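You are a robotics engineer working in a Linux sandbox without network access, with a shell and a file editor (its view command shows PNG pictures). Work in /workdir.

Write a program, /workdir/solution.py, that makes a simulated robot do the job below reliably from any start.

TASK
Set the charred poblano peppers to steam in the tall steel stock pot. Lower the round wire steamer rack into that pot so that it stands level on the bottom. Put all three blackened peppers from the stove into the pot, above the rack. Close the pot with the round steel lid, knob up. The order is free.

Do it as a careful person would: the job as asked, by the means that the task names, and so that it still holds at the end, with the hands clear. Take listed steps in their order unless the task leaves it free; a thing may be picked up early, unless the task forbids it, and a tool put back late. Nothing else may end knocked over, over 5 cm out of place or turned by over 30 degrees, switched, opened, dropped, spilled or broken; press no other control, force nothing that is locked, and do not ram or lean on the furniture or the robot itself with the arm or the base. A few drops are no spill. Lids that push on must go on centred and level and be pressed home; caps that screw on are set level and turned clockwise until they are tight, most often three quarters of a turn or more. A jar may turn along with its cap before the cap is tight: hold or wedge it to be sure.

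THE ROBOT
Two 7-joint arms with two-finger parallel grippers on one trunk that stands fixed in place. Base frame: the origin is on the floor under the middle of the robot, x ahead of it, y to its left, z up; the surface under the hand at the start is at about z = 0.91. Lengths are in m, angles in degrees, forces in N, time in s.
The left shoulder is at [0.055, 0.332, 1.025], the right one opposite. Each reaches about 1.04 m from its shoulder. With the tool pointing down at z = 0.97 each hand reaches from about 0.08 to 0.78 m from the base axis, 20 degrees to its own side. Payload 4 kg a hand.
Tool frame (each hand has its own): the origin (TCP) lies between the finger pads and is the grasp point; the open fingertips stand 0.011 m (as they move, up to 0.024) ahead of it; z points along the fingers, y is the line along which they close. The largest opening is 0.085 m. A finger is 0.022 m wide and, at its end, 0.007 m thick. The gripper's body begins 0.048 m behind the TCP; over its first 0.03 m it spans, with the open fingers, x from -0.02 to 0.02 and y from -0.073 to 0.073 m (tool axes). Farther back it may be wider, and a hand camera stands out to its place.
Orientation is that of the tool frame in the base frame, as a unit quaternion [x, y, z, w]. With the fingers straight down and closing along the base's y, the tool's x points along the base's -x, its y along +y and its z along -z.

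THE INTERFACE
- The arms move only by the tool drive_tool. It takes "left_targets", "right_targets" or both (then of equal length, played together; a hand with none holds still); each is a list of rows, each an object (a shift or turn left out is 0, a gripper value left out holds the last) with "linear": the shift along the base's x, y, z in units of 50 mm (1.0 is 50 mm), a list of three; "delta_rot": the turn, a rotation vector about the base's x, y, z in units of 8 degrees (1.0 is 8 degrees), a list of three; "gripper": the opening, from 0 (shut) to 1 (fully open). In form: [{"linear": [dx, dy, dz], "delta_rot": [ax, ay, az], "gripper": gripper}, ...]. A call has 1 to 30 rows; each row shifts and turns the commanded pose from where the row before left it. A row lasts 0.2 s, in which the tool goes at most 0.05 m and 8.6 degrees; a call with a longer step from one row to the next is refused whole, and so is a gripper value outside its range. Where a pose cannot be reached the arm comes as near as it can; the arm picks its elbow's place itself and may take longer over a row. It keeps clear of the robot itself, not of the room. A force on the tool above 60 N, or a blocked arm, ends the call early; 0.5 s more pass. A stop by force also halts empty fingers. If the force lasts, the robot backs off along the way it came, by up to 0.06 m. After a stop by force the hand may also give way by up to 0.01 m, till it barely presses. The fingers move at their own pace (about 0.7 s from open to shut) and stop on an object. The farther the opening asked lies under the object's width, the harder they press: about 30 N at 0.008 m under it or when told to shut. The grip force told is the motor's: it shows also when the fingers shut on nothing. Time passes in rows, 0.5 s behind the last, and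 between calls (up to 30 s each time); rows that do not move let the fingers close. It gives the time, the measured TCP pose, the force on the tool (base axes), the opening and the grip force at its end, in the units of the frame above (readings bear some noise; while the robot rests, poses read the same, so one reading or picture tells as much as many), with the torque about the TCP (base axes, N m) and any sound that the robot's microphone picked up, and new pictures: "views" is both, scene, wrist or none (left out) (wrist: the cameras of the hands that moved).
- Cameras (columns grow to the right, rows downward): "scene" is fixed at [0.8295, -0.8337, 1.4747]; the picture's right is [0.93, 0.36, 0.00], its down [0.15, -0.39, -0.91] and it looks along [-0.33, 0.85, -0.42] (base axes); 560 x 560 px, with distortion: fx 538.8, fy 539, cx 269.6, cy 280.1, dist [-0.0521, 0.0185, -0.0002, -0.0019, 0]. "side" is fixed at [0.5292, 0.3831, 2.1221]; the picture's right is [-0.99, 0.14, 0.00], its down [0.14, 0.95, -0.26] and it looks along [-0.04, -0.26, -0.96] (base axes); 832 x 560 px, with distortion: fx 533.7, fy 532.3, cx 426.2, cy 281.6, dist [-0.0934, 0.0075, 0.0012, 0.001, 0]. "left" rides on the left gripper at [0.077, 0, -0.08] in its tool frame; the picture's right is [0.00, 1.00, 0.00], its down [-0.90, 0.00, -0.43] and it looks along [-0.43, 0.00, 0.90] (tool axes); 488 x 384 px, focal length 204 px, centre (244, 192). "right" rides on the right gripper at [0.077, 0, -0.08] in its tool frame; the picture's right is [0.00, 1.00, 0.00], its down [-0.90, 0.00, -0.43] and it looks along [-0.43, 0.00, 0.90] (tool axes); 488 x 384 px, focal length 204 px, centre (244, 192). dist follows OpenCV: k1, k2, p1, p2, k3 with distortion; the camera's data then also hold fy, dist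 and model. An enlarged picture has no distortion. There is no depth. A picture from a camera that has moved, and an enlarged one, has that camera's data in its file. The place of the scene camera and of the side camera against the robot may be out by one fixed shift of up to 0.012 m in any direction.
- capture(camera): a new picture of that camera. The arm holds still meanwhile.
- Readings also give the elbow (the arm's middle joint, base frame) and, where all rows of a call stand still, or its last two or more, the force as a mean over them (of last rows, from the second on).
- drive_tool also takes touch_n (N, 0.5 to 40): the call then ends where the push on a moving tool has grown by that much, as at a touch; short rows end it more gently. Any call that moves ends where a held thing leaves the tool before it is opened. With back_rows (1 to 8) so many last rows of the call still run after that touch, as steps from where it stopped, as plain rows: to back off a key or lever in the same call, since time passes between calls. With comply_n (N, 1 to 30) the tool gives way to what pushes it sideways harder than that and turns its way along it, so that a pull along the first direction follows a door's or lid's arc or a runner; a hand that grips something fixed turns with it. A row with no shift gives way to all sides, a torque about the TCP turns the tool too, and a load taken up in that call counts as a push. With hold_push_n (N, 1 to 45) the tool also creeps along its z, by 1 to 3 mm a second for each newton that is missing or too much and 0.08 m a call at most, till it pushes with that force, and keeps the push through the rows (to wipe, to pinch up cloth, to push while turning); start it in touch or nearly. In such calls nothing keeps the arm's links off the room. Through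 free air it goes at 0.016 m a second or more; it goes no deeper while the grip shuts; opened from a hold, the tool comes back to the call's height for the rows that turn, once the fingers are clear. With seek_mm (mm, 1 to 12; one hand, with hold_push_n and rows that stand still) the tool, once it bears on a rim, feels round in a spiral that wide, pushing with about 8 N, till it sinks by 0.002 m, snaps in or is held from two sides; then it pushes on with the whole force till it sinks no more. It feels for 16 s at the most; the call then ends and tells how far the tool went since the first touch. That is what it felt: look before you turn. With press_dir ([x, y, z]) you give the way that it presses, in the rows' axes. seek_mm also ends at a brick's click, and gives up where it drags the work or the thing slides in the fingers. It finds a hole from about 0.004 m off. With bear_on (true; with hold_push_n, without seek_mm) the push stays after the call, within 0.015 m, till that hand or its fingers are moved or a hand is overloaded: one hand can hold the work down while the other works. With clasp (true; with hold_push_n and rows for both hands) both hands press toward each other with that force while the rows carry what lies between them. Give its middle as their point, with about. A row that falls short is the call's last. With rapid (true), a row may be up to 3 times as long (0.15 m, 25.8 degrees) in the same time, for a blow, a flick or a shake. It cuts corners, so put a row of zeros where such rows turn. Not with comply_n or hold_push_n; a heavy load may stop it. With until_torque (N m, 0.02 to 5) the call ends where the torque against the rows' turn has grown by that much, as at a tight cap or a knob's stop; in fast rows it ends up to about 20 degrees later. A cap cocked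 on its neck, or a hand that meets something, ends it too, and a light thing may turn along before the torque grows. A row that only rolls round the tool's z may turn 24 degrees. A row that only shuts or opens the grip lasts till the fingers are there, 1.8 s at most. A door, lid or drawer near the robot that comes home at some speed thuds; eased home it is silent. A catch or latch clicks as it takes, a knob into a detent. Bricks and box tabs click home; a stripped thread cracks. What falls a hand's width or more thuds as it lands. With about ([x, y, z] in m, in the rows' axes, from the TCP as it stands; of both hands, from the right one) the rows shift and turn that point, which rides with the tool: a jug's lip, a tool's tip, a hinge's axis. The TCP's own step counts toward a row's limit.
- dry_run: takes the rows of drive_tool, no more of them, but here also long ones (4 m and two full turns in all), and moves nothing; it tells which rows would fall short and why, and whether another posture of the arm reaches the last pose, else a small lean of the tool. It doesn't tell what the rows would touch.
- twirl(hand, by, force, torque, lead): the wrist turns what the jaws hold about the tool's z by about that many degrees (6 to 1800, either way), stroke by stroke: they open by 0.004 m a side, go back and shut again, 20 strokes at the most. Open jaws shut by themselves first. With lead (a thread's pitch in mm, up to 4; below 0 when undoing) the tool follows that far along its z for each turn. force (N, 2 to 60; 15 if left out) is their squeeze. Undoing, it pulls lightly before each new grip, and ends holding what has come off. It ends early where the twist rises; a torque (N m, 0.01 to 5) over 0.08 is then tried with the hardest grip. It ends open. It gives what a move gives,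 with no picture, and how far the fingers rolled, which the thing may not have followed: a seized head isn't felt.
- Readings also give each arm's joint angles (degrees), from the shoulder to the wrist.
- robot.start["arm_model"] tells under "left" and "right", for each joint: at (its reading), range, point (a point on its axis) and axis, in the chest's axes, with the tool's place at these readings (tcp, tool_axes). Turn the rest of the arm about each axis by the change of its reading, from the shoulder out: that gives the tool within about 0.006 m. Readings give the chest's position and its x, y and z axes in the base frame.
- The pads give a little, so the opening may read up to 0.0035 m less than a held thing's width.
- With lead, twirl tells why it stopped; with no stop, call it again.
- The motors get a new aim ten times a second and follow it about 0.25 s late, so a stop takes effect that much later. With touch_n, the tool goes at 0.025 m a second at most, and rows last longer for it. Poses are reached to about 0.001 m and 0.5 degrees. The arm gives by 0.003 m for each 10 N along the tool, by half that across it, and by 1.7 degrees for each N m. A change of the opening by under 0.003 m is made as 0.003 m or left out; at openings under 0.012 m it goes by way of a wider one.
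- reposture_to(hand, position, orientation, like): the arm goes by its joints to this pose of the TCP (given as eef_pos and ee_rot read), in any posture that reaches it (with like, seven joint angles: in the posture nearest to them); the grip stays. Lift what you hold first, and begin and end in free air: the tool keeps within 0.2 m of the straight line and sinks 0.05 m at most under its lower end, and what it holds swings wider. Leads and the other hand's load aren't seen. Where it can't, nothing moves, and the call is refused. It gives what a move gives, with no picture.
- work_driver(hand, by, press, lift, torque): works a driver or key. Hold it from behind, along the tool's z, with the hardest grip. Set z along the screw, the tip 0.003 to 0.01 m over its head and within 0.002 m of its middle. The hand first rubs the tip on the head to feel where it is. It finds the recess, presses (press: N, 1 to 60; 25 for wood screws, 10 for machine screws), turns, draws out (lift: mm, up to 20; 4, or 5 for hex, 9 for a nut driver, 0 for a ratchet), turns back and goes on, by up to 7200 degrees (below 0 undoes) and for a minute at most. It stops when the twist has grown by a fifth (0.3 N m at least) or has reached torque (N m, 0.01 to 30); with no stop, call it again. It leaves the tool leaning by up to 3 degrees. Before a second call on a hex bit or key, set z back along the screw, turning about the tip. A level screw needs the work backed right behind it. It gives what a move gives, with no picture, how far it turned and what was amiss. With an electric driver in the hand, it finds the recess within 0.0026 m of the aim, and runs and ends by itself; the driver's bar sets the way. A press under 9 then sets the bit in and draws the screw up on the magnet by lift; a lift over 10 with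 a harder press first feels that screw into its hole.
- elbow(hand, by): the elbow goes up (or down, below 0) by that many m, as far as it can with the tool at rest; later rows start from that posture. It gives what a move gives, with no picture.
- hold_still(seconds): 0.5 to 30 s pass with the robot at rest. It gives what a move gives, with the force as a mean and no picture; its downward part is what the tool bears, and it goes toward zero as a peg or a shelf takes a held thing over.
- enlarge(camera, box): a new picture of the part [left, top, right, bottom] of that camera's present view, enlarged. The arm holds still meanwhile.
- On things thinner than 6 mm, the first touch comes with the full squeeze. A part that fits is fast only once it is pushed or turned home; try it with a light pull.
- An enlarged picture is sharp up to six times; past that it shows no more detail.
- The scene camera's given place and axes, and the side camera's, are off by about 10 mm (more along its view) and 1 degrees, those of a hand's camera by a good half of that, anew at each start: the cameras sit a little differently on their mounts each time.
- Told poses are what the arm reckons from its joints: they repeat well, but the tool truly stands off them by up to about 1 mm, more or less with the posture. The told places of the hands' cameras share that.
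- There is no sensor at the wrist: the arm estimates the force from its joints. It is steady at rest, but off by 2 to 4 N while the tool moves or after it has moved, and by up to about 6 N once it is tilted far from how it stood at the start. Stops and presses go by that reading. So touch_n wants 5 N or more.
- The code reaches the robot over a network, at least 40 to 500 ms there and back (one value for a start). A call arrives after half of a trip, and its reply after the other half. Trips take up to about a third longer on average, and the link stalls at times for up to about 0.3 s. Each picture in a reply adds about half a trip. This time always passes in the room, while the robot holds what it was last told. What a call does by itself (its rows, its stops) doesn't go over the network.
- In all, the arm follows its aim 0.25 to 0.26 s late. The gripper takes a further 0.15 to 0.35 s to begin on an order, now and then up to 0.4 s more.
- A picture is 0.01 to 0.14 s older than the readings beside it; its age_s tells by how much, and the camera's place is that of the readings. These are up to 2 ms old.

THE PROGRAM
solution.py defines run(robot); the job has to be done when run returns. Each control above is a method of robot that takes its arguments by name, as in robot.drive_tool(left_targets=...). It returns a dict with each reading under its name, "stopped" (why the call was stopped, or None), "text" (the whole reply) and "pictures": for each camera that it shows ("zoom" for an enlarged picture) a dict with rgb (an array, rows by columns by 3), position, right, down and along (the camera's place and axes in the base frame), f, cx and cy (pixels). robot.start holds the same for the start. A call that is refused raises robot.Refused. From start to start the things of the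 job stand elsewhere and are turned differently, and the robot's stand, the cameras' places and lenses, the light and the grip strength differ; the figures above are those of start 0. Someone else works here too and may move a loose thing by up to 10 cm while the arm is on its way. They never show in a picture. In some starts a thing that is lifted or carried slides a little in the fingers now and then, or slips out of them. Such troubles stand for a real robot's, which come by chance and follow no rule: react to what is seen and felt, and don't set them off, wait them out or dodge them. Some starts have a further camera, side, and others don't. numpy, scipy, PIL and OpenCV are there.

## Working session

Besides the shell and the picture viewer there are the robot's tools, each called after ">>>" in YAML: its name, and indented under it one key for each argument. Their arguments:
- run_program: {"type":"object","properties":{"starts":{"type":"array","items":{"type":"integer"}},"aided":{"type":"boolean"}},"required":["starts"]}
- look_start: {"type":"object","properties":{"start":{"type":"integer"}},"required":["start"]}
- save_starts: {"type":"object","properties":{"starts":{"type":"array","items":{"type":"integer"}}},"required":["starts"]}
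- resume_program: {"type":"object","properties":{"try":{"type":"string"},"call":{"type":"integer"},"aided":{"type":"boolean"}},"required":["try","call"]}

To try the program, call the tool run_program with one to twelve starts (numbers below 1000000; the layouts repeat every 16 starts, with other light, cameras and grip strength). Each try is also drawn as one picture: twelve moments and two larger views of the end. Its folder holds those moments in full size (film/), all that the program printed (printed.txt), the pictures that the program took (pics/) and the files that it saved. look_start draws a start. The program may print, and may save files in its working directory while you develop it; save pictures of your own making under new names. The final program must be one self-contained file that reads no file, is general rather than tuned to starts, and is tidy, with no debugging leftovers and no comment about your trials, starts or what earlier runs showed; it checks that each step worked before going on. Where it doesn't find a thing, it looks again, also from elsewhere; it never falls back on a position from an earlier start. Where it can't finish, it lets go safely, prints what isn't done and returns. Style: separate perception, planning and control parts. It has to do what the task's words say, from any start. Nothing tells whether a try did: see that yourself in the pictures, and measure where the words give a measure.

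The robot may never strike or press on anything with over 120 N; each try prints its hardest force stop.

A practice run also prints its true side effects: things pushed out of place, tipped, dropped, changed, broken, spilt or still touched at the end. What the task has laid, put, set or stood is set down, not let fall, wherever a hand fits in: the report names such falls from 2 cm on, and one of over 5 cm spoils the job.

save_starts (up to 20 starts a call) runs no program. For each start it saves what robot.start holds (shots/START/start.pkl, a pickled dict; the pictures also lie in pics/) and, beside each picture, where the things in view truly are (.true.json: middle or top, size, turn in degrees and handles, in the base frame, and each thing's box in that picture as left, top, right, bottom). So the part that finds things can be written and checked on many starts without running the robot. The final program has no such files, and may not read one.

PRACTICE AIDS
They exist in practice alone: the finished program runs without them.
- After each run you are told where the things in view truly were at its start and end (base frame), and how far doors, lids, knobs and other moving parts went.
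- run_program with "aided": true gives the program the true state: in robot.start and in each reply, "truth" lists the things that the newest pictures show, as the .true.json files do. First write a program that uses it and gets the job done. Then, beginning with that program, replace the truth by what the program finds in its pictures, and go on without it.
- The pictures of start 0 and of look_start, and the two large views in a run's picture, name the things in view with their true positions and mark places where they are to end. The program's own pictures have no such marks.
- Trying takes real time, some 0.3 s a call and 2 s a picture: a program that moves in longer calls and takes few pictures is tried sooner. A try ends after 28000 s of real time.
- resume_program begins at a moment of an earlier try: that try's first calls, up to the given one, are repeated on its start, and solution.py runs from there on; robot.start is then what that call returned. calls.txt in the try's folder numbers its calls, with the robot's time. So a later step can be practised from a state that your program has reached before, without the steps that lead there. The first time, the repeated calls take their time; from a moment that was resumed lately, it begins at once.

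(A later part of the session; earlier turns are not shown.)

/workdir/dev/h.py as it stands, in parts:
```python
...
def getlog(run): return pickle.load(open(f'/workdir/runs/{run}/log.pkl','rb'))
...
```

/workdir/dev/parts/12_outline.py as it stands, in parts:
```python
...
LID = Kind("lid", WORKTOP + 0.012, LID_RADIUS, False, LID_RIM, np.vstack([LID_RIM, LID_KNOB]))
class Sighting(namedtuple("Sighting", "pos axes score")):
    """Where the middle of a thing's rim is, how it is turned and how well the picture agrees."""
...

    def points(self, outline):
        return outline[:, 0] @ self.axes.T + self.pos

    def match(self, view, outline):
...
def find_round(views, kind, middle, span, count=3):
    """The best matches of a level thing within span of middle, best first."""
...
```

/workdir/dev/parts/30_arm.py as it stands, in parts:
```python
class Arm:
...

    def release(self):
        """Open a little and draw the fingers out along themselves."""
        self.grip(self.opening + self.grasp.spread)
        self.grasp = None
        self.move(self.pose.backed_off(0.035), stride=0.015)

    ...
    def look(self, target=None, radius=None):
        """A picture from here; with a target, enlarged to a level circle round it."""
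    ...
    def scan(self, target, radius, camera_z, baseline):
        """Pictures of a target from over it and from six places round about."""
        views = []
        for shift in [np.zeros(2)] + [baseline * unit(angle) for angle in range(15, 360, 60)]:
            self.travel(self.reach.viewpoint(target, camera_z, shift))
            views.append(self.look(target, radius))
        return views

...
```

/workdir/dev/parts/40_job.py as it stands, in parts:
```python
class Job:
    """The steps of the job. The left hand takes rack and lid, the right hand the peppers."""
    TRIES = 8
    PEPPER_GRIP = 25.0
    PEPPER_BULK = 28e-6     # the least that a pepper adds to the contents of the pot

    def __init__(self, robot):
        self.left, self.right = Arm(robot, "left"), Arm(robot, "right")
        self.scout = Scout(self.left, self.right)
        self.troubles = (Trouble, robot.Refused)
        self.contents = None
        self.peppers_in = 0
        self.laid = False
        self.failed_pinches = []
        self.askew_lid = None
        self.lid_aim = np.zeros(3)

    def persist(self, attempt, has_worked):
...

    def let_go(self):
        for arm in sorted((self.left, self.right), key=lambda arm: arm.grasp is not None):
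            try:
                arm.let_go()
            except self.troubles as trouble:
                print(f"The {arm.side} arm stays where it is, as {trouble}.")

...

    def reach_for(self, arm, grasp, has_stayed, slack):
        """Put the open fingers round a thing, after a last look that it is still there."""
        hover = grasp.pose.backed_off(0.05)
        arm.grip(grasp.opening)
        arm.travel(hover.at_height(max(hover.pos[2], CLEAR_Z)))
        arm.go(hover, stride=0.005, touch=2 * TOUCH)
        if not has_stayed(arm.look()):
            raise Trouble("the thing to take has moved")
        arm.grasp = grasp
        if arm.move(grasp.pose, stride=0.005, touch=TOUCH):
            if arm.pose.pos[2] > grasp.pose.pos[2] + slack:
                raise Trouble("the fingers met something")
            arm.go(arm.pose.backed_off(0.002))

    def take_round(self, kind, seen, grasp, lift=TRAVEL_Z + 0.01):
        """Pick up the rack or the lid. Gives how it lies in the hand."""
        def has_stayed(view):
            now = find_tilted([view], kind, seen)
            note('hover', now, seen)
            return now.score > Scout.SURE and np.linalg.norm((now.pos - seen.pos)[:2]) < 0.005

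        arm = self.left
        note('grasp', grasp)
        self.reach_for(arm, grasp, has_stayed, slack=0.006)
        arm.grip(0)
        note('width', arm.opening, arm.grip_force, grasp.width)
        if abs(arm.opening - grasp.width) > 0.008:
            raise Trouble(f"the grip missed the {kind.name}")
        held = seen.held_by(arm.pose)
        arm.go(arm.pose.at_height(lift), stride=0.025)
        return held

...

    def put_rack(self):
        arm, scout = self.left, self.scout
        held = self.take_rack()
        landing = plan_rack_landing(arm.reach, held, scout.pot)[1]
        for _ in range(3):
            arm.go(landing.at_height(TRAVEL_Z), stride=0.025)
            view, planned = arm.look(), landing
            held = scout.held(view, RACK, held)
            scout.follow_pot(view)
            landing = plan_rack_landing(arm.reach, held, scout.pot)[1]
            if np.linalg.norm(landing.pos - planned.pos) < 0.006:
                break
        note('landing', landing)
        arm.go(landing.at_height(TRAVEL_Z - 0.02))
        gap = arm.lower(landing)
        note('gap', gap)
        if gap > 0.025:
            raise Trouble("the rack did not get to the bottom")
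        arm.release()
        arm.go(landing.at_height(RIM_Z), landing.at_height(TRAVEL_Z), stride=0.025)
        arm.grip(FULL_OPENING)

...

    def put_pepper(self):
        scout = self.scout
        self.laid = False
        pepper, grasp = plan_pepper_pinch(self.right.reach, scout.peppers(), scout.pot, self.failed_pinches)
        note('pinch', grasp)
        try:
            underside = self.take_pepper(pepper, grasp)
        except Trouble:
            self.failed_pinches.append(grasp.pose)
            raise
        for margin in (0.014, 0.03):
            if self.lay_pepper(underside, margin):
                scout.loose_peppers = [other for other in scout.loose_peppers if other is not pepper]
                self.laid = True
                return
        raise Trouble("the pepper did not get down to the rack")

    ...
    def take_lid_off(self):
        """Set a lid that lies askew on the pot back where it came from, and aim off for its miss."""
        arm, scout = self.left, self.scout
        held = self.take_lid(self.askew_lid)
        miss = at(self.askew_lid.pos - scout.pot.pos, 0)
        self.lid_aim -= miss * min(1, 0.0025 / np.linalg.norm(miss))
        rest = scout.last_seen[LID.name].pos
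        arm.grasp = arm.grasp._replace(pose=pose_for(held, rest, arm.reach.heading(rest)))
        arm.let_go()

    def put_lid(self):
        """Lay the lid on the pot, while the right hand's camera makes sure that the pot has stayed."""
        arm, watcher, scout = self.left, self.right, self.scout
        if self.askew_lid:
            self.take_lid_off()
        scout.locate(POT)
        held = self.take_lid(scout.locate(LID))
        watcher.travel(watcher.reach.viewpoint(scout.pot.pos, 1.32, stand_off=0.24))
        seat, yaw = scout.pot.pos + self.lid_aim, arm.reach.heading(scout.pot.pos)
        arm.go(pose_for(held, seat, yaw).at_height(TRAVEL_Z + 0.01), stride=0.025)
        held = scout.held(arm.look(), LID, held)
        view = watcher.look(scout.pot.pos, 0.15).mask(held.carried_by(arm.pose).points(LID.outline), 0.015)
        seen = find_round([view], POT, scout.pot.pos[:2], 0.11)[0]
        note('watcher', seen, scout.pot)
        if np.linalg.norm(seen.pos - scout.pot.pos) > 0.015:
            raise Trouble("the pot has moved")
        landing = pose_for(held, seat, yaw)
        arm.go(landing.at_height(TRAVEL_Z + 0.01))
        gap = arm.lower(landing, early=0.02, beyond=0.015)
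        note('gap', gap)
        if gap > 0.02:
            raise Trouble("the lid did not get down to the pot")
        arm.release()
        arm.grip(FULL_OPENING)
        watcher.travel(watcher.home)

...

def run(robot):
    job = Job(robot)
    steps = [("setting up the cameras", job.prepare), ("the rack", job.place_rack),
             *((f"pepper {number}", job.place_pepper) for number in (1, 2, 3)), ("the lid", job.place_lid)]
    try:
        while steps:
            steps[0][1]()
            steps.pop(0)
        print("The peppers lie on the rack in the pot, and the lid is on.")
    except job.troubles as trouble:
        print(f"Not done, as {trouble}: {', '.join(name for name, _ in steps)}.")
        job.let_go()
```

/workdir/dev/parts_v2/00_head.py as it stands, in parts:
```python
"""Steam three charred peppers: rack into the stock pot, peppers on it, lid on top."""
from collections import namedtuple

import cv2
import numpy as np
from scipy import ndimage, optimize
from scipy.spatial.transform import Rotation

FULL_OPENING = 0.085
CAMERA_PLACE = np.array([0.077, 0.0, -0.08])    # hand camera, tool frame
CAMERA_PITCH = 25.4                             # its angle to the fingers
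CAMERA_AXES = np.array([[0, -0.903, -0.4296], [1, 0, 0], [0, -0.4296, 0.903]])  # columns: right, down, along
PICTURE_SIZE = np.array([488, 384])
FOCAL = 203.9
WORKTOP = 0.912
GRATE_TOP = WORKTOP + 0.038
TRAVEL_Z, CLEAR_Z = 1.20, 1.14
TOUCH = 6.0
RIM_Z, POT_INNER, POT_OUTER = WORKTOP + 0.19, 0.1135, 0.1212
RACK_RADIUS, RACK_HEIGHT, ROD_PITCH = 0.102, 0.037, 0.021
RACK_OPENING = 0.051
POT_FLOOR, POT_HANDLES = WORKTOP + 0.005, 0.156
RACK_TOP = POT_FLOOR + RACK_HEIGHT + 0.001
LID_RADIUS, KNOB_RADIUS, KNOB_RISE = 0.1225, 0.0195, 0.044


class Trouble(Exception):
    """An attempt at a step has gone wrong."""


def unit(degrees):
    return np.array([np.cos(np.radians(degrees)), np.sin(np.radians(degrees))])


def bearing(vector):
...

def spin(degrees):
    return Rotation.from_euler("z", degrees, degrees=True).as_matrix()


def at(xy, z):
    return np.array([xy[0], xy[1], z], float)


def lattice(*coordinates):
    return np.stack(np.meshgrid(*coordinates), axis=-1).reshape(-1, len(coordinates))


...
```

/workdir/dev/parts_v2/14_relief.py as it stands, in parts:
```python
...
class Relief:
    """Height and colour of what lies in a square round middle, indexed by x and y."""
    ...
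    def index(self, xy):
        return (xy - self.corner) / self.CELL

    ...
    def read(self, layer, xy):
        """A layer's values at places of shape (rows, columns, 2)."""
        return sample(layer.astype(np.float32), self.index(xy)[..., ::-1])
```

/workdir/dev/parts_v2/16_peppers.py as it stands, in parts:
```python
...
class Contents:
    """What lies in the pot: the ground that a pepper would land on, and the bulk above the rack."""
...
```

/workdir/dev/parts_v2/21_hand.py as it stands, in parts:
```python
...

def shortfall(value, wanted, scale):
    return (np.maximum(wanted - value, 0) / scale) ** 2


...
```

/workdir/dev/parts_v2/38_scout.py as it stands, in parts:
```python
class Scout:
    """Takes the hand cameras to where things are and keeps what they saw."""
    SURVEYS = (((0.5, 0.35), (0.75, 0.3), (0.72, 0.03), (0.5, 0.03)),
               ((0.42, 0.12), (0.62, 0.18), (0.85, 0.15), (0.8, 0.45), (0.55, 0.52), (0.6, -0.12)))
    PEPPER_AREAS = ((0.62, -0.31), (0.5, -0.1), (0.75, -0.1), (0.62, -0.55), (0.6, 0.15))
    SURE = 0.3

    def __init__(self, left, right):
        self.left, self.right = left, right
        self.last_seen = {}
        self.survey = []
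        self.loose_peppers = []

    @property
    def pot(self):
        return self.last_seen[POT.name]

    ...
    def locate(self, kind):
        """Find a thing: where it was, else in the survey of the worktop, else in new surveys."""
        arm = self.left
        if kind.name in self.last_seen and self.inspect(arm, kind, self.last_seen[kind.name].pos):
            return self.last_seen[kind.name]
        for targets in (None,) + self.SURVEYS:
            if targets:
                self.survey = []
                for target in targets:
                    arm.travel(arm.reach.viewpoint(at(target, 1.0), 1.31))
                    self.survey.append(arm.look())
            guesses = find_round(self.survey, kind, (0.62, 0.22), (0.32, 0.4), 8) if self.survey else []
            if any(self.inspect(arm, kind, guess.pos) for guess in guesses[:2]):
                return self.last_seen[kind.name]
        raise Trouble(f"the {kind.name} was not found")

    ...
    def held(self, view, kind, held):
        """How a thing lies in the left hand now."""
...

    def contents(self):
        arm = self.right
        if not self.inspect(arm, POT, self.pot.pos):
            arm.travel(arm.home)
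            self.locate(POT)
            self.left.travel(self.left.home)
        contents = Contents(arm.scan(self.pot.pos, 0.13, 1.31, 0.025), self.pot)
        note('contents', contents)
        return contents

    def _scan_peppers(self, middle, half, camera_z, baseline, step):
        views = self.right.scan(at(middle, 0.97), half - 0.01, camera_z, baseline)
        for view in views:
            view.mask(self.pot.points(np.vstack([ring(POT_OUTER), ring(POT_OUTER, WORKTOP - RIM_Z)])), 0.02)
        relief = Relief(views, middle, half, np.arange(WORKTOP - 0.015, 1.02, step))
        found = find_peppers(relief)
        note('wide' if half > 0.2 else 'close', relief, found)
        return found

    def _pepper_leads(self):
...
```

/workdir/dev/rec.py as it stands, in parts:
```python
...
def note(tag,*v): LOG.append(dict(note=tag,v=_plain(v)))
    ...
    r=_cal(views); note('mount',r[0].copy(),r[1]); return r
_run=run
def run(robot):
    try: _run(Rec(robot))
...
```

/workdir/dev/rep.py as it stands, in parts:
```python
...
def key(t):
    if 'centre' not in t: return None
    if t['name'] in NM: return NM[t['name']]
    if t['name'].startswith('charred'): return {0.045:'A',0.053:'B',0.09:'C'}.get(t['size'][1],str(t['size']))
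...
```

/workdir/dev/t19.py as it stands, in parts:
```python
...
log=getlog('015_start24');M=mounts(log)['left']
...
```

```bash
cd /workdir/dev; cat > t26.py <<'E'
from rep import *
R=[]
for pre in sys.argv[1:]:
  for d in sorted(glob.glob('../runs/'+pre+'*')):
    run=d.split('/')[-1];log=getlog(run);T={}
    for i,e in enumerate(log):
        if 'reply' in e:
            T.update({key(t):t for t in e['reply'].get('truth') or [] if key(t)});r=e['reply']
        if e.get('note')=='inspect' and e['v'][0]=='pot' and e['v'][1]['score']>0.3: pe=e['v'][1]['pos'][:2]-T['pot']['centre'][:2]
        if e.get('note')=='in hand' and 'put_lid' in log[i-1]['stack']:
            s,x=e['v'];c=np.array(T['lid']['centre'])
            mid=lambda s:s['pos']+0.018*s['axes'][:,2]
            a,b=(mid(s)-c)*1000,(mid(x)-c)*1000
            ang=lambda s:np.degrees(np.arccos(min(1,s['axes'][2,2])))
            R.append(np.r_[a[:2]-pe*1000,b[:2]-pe*1000,s['pos'][:2]*1000-c[:2]*1000-pe*1000,x['pos'][:2]*1000-c[:2]*1000-pe*1000])
            print(run,'seen',a.round(1),'%.1f'%ang(s),'exp',b.round(1),'%.1f'%ang(x),'true tilt',T['lid']['tilt'],'pot',(pe*1000).round(1))
R=np.array(R);n=lambda a:np.percentile(np.linalg.norm(a,axis=1),[50,75,90,100]).round(1)
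print(n(R[:,:2]),n(R[:,2:4]),n((R[:,:2]+R[:,2:4])/2))
E
python t26.py 014 016 017 018
```

```text
014_start17 seen [-1.3  0.8 -2.2] 0.6 exp [-1.4 -0.3 -0. ] 0.0 true tilt 0 pot [-1.4  0.7]
014_start20 seen [ 0.6  1.5 -2.6] 0.7 exp [1.3 0.4 0. ] 0.0 true tilt 0 pot [1.3 0.4]
014_start23 seen [-0.8  2.2 -1.6] 1.7 exp [ 2.3 -0.4  0. ] 0.0 true tilt 0 pot [2.3 0.6]
014_start24 seen [ 0.2  0.5 -3.2] 0.6 exp [-0.3  1.8 -0. ] 0.0 true tilt 0 pot [ 0.7 -0.2]
014_start25 seen [-1.2 -0.3 -2.3] 1.3 exp [-0. -3. -1.] 0.0 true tilt 0 pot [-0. -2.]
014_start26 seen [ 1.   2.4 -1.5] 1.7 exp [-0.8 -1.3 10. ] 0.0 true tilt 3 pot [0.2 0.7]
014_start27 seen [-4.9  0.8 -1. ] 2.0 exp [-0.4 -0.5  1. ] 0.0 true tilt 0 pot [-1.4 -0.5]
014_start28 seen [-0.4  1.1 -1.8] 0.9 exp [-1.8  1.2  1. ] 0.0 true tilt 0 pot [-0.8  0.2]
016_start29 seen [ 0.2 -0.  -2.7] 2.5 exp [-0.1 -1.4  7. ] 0.0 true tilt 3 pot [ 0.9 -0.4]
016_start30 seen [-1.5  1.8 -2.7] 0.2 exp [-1.3  0.1  1. ] 0.0 true tilt 0 pot [-0.3  2.1]
016_start31 seen [ 0.5  2.3 -1.8] 2.3 exp [-0.8 -1.6  6. ] 0.0 true tilt 3 pot [-0.8  0.4]
016_start32 seen [-0.9  0.8 -1.9] 0.9 exp [ 1.3 -0.7  1. ] 0.0 true tilt 0 pot [ 0.3 -0.7]
016_start33 seen [ 3.   0.2 -1.4] 2.3 exp [ 0.5  0.1 -1. ] 0.0 true tilt 0 pot [0.5 0.1]
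016_start34 seen [ 0.3 -1.1 -1.4] 2.1 exp [-1.8  0.9 -0. ] 0.0 true tilt 0 pot [-1.8 -0.1]
016_start35 seen [-0.9  1.6 -2.1] 1.0 exp [ 0.6 -0.3  0. ] 0.0 true tilt 0 pot [0.6 0.7]
016_start36 seen [-2.8  1.  -2.3] 0.5 exp [-1.2  1.8 -0. ] 0.0 true tilt 0 pot [-1.2  0.8]
016_start38 seen [ 0.3  1.  -2.1] 2.3 exp [ 0.5 -0.9  5. ] 0.0 true tilt 2 pot [0.5 1.1]
016_start39 seen [-0.4 -1.1 -2.3] 0.5 exp [ 0.4  0.4 -1. ] 0.0 true tilt 0 pot [-0.6 -0.6]
016_start40 seen [-0.7  1.7 -2.1] 0.3 exp [ 1.3 -0.   0. ] 0.0 true tilt 0 pot [0.3 1. ]
017_start37 seen [-2.8  2.5 -1.8] 4.9 exp [-2.4  3.1 10. ] 0.0 true tilt 4 pot [-2.4  1.1]
017_start41 seen [-2.5  0.5 -1.7] 0.7 exp [-1.3 -1.   0. ] 0.0 true tilt 0 pot [-1.3 -0. ]
017_start42 seen [-1.   2.2 -1.7] 0.8 exp [-0.5  1.2  0. ] 0.0 true tilt 0 pot [-0.5  1.2]
017_start43 seen [-2.1  0.7 -2.1] 0.5 exp [-0.7 -1.7  1. ] 0.0 true tilt 0 pot [-0.7  0.3]
017_start44 seen [ 1.  -0.1 -1.5] 0.5 exp [-0.9  0.4  1. ] 0.0 true tilt 0 pot [0.1 0.4]
017_start46 seen [-0.7 -0.2 -3.5] 3.6 exp [0.7 1.7 8. ] 0.0 true tilt 4 pot [ 0.7 -0.3]
017_start49 seen [-2.2  2.  -1.8] 2.3 exp [-0.3  0.7  0. ] 0.0 true tilt 0 pot [ 0.7 -0.3]
017_start56 seen [ 0.4 -1.  -2.4] 1.3 exp [ 1.3 -0.7  3. ] 0.0 true tilt 1 pot [ 0.3 -0.7]
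018_start36 seen [-2.8  1.  -2. ] 0.9 exp [-1.4  1.7  0. ] 0.0 true tilt 0 pot [-1.4  0.7]
018_start45 seen [-0.9  3.7 -1.5] 1.6 exp [0.8 1.3 1. ] 0.0 true tilt 0 pot [1.8 0.3]
018_start47 seen [-0.3  1.9 -1.6] 0.8 exp [0.6 0.6 1. ] 0.0 true tilt 0 pot [ 0.6 -0.4]
018_start48 seen [-2.1  1.4 -1.7] 1.8 exp [ 0.1 -0.4  5. ] 0.0 true tilt 1 pot [ 0.1 -0.4]
018_start49 seen [-3.2  1.7 -1.9] 2.5 exp [ 0.3 -0.5  0. ] 0.0 true tilt 0 pot [ 0.3 -0.5]
018_start50 seen [-2.   0.3 -2.3] 0.0 exp [-0.9  0.7  0. ] 0.0 true tilt 0 pot [0.1 0.7]
018_start51 seen [ 0.8  1.1 -1.9] 0.3 exp [1.3 0.1 0. ] 0.0 true tilt 0 pot [0.3 0.1]
018_start52 seen [-0.8  2.3 -1.3] 1.1 exp [0.7 0.6 5. ] 0.0 true tilt 1 pot [0.7 1.6]
018_start53 seen [-2.6  3.2 -1.7] 2.3 exp [ 0.4 -0.8  1. ] 0.0 true tilt 0 pot [-0.6  0.2]
018_start54 seen [ 0.2  2.1 -1.7] 0.2 exp [-0.4  0.   1. ] 0.0 true tilt 0 pot [0.6 2. ]
[1.5 2.4 3.6 4.3] [1.  1.4 2.1 2.2] [1.  1.4 1.7 2.8]
```

```bash
cd /workdir/dev; python - <<'E'
p='parts/12_outline.py';s=open(p).read()
s=s.replace('''    def points(self, outline):
        return outline[:, 0] @ self.axes.T + self.pos
''','''    def drawn_toward(self, other, shift, degrees):
        """This sighting, brought nearer to another by at most that shift and that turn."""
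        turn = Rotation.from_matrix(other.axes @ self.axes.T).as_rotvec(degrees=True)
        axes = Rotation.from_rotvec(limited(turn, degrees), degrees=True).as_matrix() @ self.axes
        return Sighting(self.pos + limited(other.pos - self.pos, shift), axes, self.score)

    def points(self, outline):
        return outline[:, 0] @ self.axes.T + self.pos
''')
open(p,'w').write(s)
p='parts/00_head.py';s=open(p).read()
s=s.replace('''def spin(degrees):''','''def limited(vector, length):
    return vector * length / max(np.linalg.norm(vector), length)


def spin(degrees):''')
open(p,'w').write(s)
p='parts/40_job.py';s=open(p).read()
s=s.replace('''        miss = at(self.askew_lid.pos - scout.pot.pos, 0)
        self.lid_aim -= miss * min(1, 0.0025 / np.linalg.norm(miss))
''','''        self.lid_aim -= limited(at(self.askew_lid.pos - scout.pot.pos, 0), 0.0025)
''')
s=s.replace('''        held = scout.held(arm.look(), LID, held)
''','''        held = scout.held(arm.look(), LID, held).drawn_toward(held, *self.LID_SIGHT_ERROR)
''')
s=s.replace('''    PEPPER_BULK = 28e-6     # the least that a pepper adds to the contents of the pot
''','''    PEPPER_BULK = 28e-6             # the least that a pepper adds to the contents of the pot
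    LID_SIGHT_ERROR = (0.003, 1.5)  # the shift and tilt by which a picture of the held lid may be out
''')
open(p,'w').write(s)
E
cat > t27.py <<'E'
from rep import *
R=[]
for pre in sys.argv[1:]:
  for d in sorted(glob.glob('../runs/'+pre+'*')):
    run=d.split('/')[-1];log=getlog(run);T={}
    for i,e in enumerate(log):
        if 'reply' in e: T.update({key(t):t for t in e['reply'].get('truth') or [] if key(t)})
        if e.get('note')=='inspect' and e['v'][0]=='pot' and e['v'][1]['score']>0.3: pe=e['v'][1]['pos'][:2]-T['pot']['centre'][:2]
        if e.get('note')=='in hand' and 'put_lid' in log[i-1]['stack']:
            s,x=(Sighting(**v) for v in e['v']);c=np.array(T['lid']['centre'])
            err=lambda s:np.linalg.norm((s.pos+0.018*s.axes[:,2]-c)[:2]-pe)*1000
            R.append([err(s),err(x)]+[err(s.drawn_toward(x,k,1.5)) for k in (0.002,0.003,0.004,0.005)])
print(np.percentile(R,[50,75,90,100],axis=0).round(1))
E
python t27.py 014 016 017 018 020
```

```text
[[1.7 1.2 1.3 1.  1.  1. ]
 [2.6 2.  1.6 1.5 1.4 1.4]
 [3.7 2.2 2.  1.9 2.  2.1]
 [4.8 4.5 2.6 2.3 2.3 2.3]]
```

```bash
cd /workdir/dev; cp -r parts parts_v3; python - <<'E'
def edit(p,*pairs):
    s=open('parts/'+p).read()
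    for a,b in pairs:
        assert s.count(a)==1,(p,a,s.count(a))
        s=s.replace(a,b)
    open('parts/'+p,'w').write(s)
def head(p,title):
    s=open('parts/'+p).read().lstrip('\n')
    open('parts/'+p,'w').write('\n\n'+(title+'\n\n' if title else '')+s.rstrip('\n')+'\n')
def bar(t): return '# '+'-'*100+'\n# '+t+'\n# '+'-'*100
s=open('parts/00_head.py').read()
old=s[:s.index('class Trouble')]
new='''"""Steam three charred peppers: rack into the stock pot, peppers on it, lid on top.

Perception turns pictures of the hand cameras into places and shapes, planning turns those into
tool poses, and control moves the arms and checks each step. Units: m, degrees and N.
"""
from collections import namedtuple

import cv2
import numpy as np
from scipy import ndimage, optimize
from scipy.spatial.transform import Rotation

# The hand and its camera, in the tool frame. The camera's axes are columns: right, down, along.
FULL_OPENING = 0.085
CAMERA_PLACE = np.array([0.077, 0.0, -0.08])
CAMERA_AXES = np.array([[0, -0.903, -0.4296], [1, 0, 0], [0, -0.4296, 0.903]])
CAMERA_PITCH = 25.4
PICTURE_SIZE, FOCAL = np.array([488, 384]), 203.9

# Heights in the kitchen, and the sizes of pot, rack and lid.
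WORKTOP = 0.912
GRATE_TOP = WORKTOP + 0.038
POT_FLOOR, RIM_Z = WORKTOP + 0.005, WORKTOP + 0.19
POT_INNER, POT_OUTER, POT_HANDLES = 0.1135, 0.1212, 0.156
RACK_RADIUS, RACK_HEIGHT, ROD_PITCH = 0.102, 0.037, 0.021
RACK_TOP = POT_FLOOR + RACK_HEIGHT + 0.001
LID_RADIUS, KNOB_RADIUS, KNOB_RISE = 0.1225, 0.0195, 0.044

CLEAR_Z, TRAVEL_Z = 1.14, 1.20  # where an empty and a loaded hand pass over the pot's rim
RACK_OPENING = 0.051            # puts the fingers in the gaps beside the rack's three middle rods
TOUCH = 6.0                     # the force that counts as a touch


'''+bar('Geometry')+'\n\n'
open('parts/00_head.py','w').write(s.replace(old,new).rstrip('\n')+'\n')
edit('00_head.py',('''def limited(vector, length):
''','''def limited(vector, length):
    """The vector, shortened to that length if it is longer."""
'''),('''def lattice(*coordinates):
''','''def lattice(*coordinates):
    """All combinations of the coordinates, one to a row."""
'''))
head('10_view.py',bar('Perception: pictures, and how the camera sits on the hand'))
head('12_outline.py',bar('Perception: pot, rack and lid, by their round outlines'))
head('14_relief.py',bar('Perception: peppers and the contents of the pot, by their relief'))
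head('16_peppers.py','')
head('20_reach.py',bar('Planning: reach and clearance'))
head('21_hand.py','')
head('22_grasp.py',bar('Planning: pinches and landings'))
head('24_plans.py','')
head('30_arm.py',bar('Control: one arm'))
head('38_scout.py',bar('Control: looking for things'))
head('40_job.py',bar('Control: the job'))
edit('21_hand.py',('''def shortfall(value, wanted, scale):
''','''def shortfall(value, wanted, scale):
    """The cost of a value that lies under what is wanted."""
'''))
edit('38_scout.py',
('''    SURVEYS = (((0.5, 0.35)''','''    WORKTOP_AREA = ((0.62, 0.22), (0.32, 0.4))  # its middle and half sides
    SURVEYS = (((0.5, 0.35)'''),
('''    SURE = 0.3
''','''    SURE = 0.3                                  # the agreement from which an outline counts as seen
'''),
('find_round(self.survey, kind, (0.62, 0.22), (0.32, 0.4), 8)','find_round(self.survey, kind, *self.WORKTOP_AREA, 8)'),
('''    def contents(self):
''','''    def contents(self):
        """What the right hand's camera sees in the pot."""
'''),
('''        contents = Contents(arm.scan(self.pot.pos, 0.13, 1.31, 0.025), self.pot)
        note('contents', contents)
        return contents
''','''        return Contents(arm.scan(self.pot.pos, 0.13, 1.31, 0.025), self.pot)
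'''),
('''        relief = Relief(views, middle, half, np.arange(WORKTOP - 0.015, 1.02, step))
        found = find_peppers(relief)
        note('wide' if half > 0.2 else 'close', relief, found)
        return found
''','''        return find_peppers(Relief(views, middle, half, np.arange(WORKTOP - 0.015, 1.02, step)))
'''))
edit('40_job.py',
('''    PEPPER_GRIP = 25.0
''','''    PEPPER_GRIP = 25.0              # holds a pepper without crushing it
'''),
('''        self.contents = None
        self.peppers_in = 0
        self.laid = False
        self.failed_pinches = []
        self.askew_lid = None
        self.lid_aim = np.zeros(3)
''','''        self.contents = None        # of the pot, as last seen
        self.peppers_in = 0
        self.laid = False           # whether the last attempt let a pepper go in the pot
        self.failed_pinches = []
        self.askew_lid = None       # the lid, while it lies on the pot without being seated
        self.lid_aim = np.zeros(3)  # how far off the pot's middle to aim the lid
'''),
('''    def let_go(self):
''','''    def let_go(self):
        """Withdraw both arms, an empty one first."""
'''),
('''    def put_rack(self):
''','''    def put_rack(self):
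        """Stand the rack in the pot, after looking how it hangs in the fingers over it."""
'''),
('''    def put_pepper(self):
''','''    def put_pepper(self):
        """Move one pepper into the pot; if it meets something on the way down, keep farther from the wall."""
'''),
('''def run(robot):
''','''def run(robot):
    """Do the steps in turn; if one cannot be done, let go and say what is left."""
'''))
s=open('rec.py').read()
s=s.replace("_run=run\n","""_fp=find_peppers
def find_peppers(relief):
    f=_fp(relief); note('wide' if len(relief.height)>250 else 'close',relief,f); return f
_ct=Scout.contents
def _contents(self):
    c=_ct(self); note('contents',c); return c
Scout.contents=_contents
_run=run
""")
open('rec.py','w').write(s)
E
cat > final.sh <<'E'
#!/bin/sh
cd /workdir; cat dev/parts/*.py | grep -v '^ *note(' > solution.py; python -m py_compile solution.py && wc -l solution.py
E
chmod +x final.sh; ./final.sh; cd ..; grep -n "note\|truth\|open(" solution.py; python -m pyflakes solution.py; python -m pycodestyle --max-line-length=120 solution.py; awk 'length>120{print FILENAME": "FNR": "length}' solution.py
python - <<'E'
import ast,re,collections
src=open('/workdir/solution.py').read();t=ast.parse(src)
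uses=collections.Counter()
for n in ast.walk(t):
    if isinstance(n,ast.Name) and isinstance(n.ctx,ast.Load): uses[n.id]+=1
    if isinstance(n,ast.Attribute) and isinstance(n.ctx,ast.Load): uses[n.attr]+=1
for n in ast.walk(t):
    name=None
    if isinstance(n,(ast.FunctionDef,ast.ClassDef)): name=n.name
    if isinstance(n,ast.Name) and isinstance(n.ctx,ast.Store): name=n.id
    if isinstance(n,ast.Attribute) and isinstance(n.ctx,ast.Store): name=n.attr
    if name and not uses[name] and not name.startswith('__') and name!='_': print('unused',name,n.lineno)
for f in ast.walk(t):
    if isinstance(f,ast.FunctionDef):
        L={n.id for n in ast.walk(f) if isinstance(n,ast.Name) and isinstance(n.ctx,ast.Load)}
        S={n.id for n in ast.walk(f) if isinstance(n,ast.Name) and isinstance(n.ctx,ast.Store)}|{a.arg for a in f.args.args}
        if S-L-{'_'}: print('local unused',f.name,S-L-{'_'})
E
```

```text
1322 solution.py
unused run 1310
local unused reach_for {'self'}
python3.13: No module named pyflakes
python3.13: No module named pycodestyle
```

```bash
cd /workdir/dev; python - <<'E'
s=open('parts/40_job.py').read()
i,j=s.index('    def reach_for('),s.index('    def take_round(')
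body=s[i:j];s=s[:i]+s[j:]
s=s.replace('self.reach_for(arm, grasp','arm.reach_for(grasp')
open('parts/40_job.py','w').write(s)
body=body.replace('(self, arm, ','(self, ').replace('arm.','self.')
a=open('parts/30_arm.py').read()
a=a.replace('    def release(self):',body+'    def release(self):')
open('parts/30_arm.py','w').write(a);print(body)
E
./final.sh; cp ../solution.py final_v1.py
```

```text
    def reach_for(self, grasp, has_stayed, slack):
        """Put the open fingers round a thing, after a last look that it is still there."""
        hover = grasp.pose.backed_off(0.05)
        self.grip(grasp.opening)
        self.travel(hover.at_height(max(hover.pos[2], CLEAR_Z)))
        self.go(hover, stride=0.005, touch=2 * TOUCH)
        if not has_stayed(self.look()):
            raise Trouble("the thing to take has moved")
        self.grasp = grasp
        if self.move(grasp.pose, stride=0.005, touch=TOUCH):
            if self.pose.pos[2] > grasp.pose.pos[2] + slack:
                raise Trouble("the fingers met something")
            self.go(self.pose.backed_off(0.002))


1322 solution.py
```

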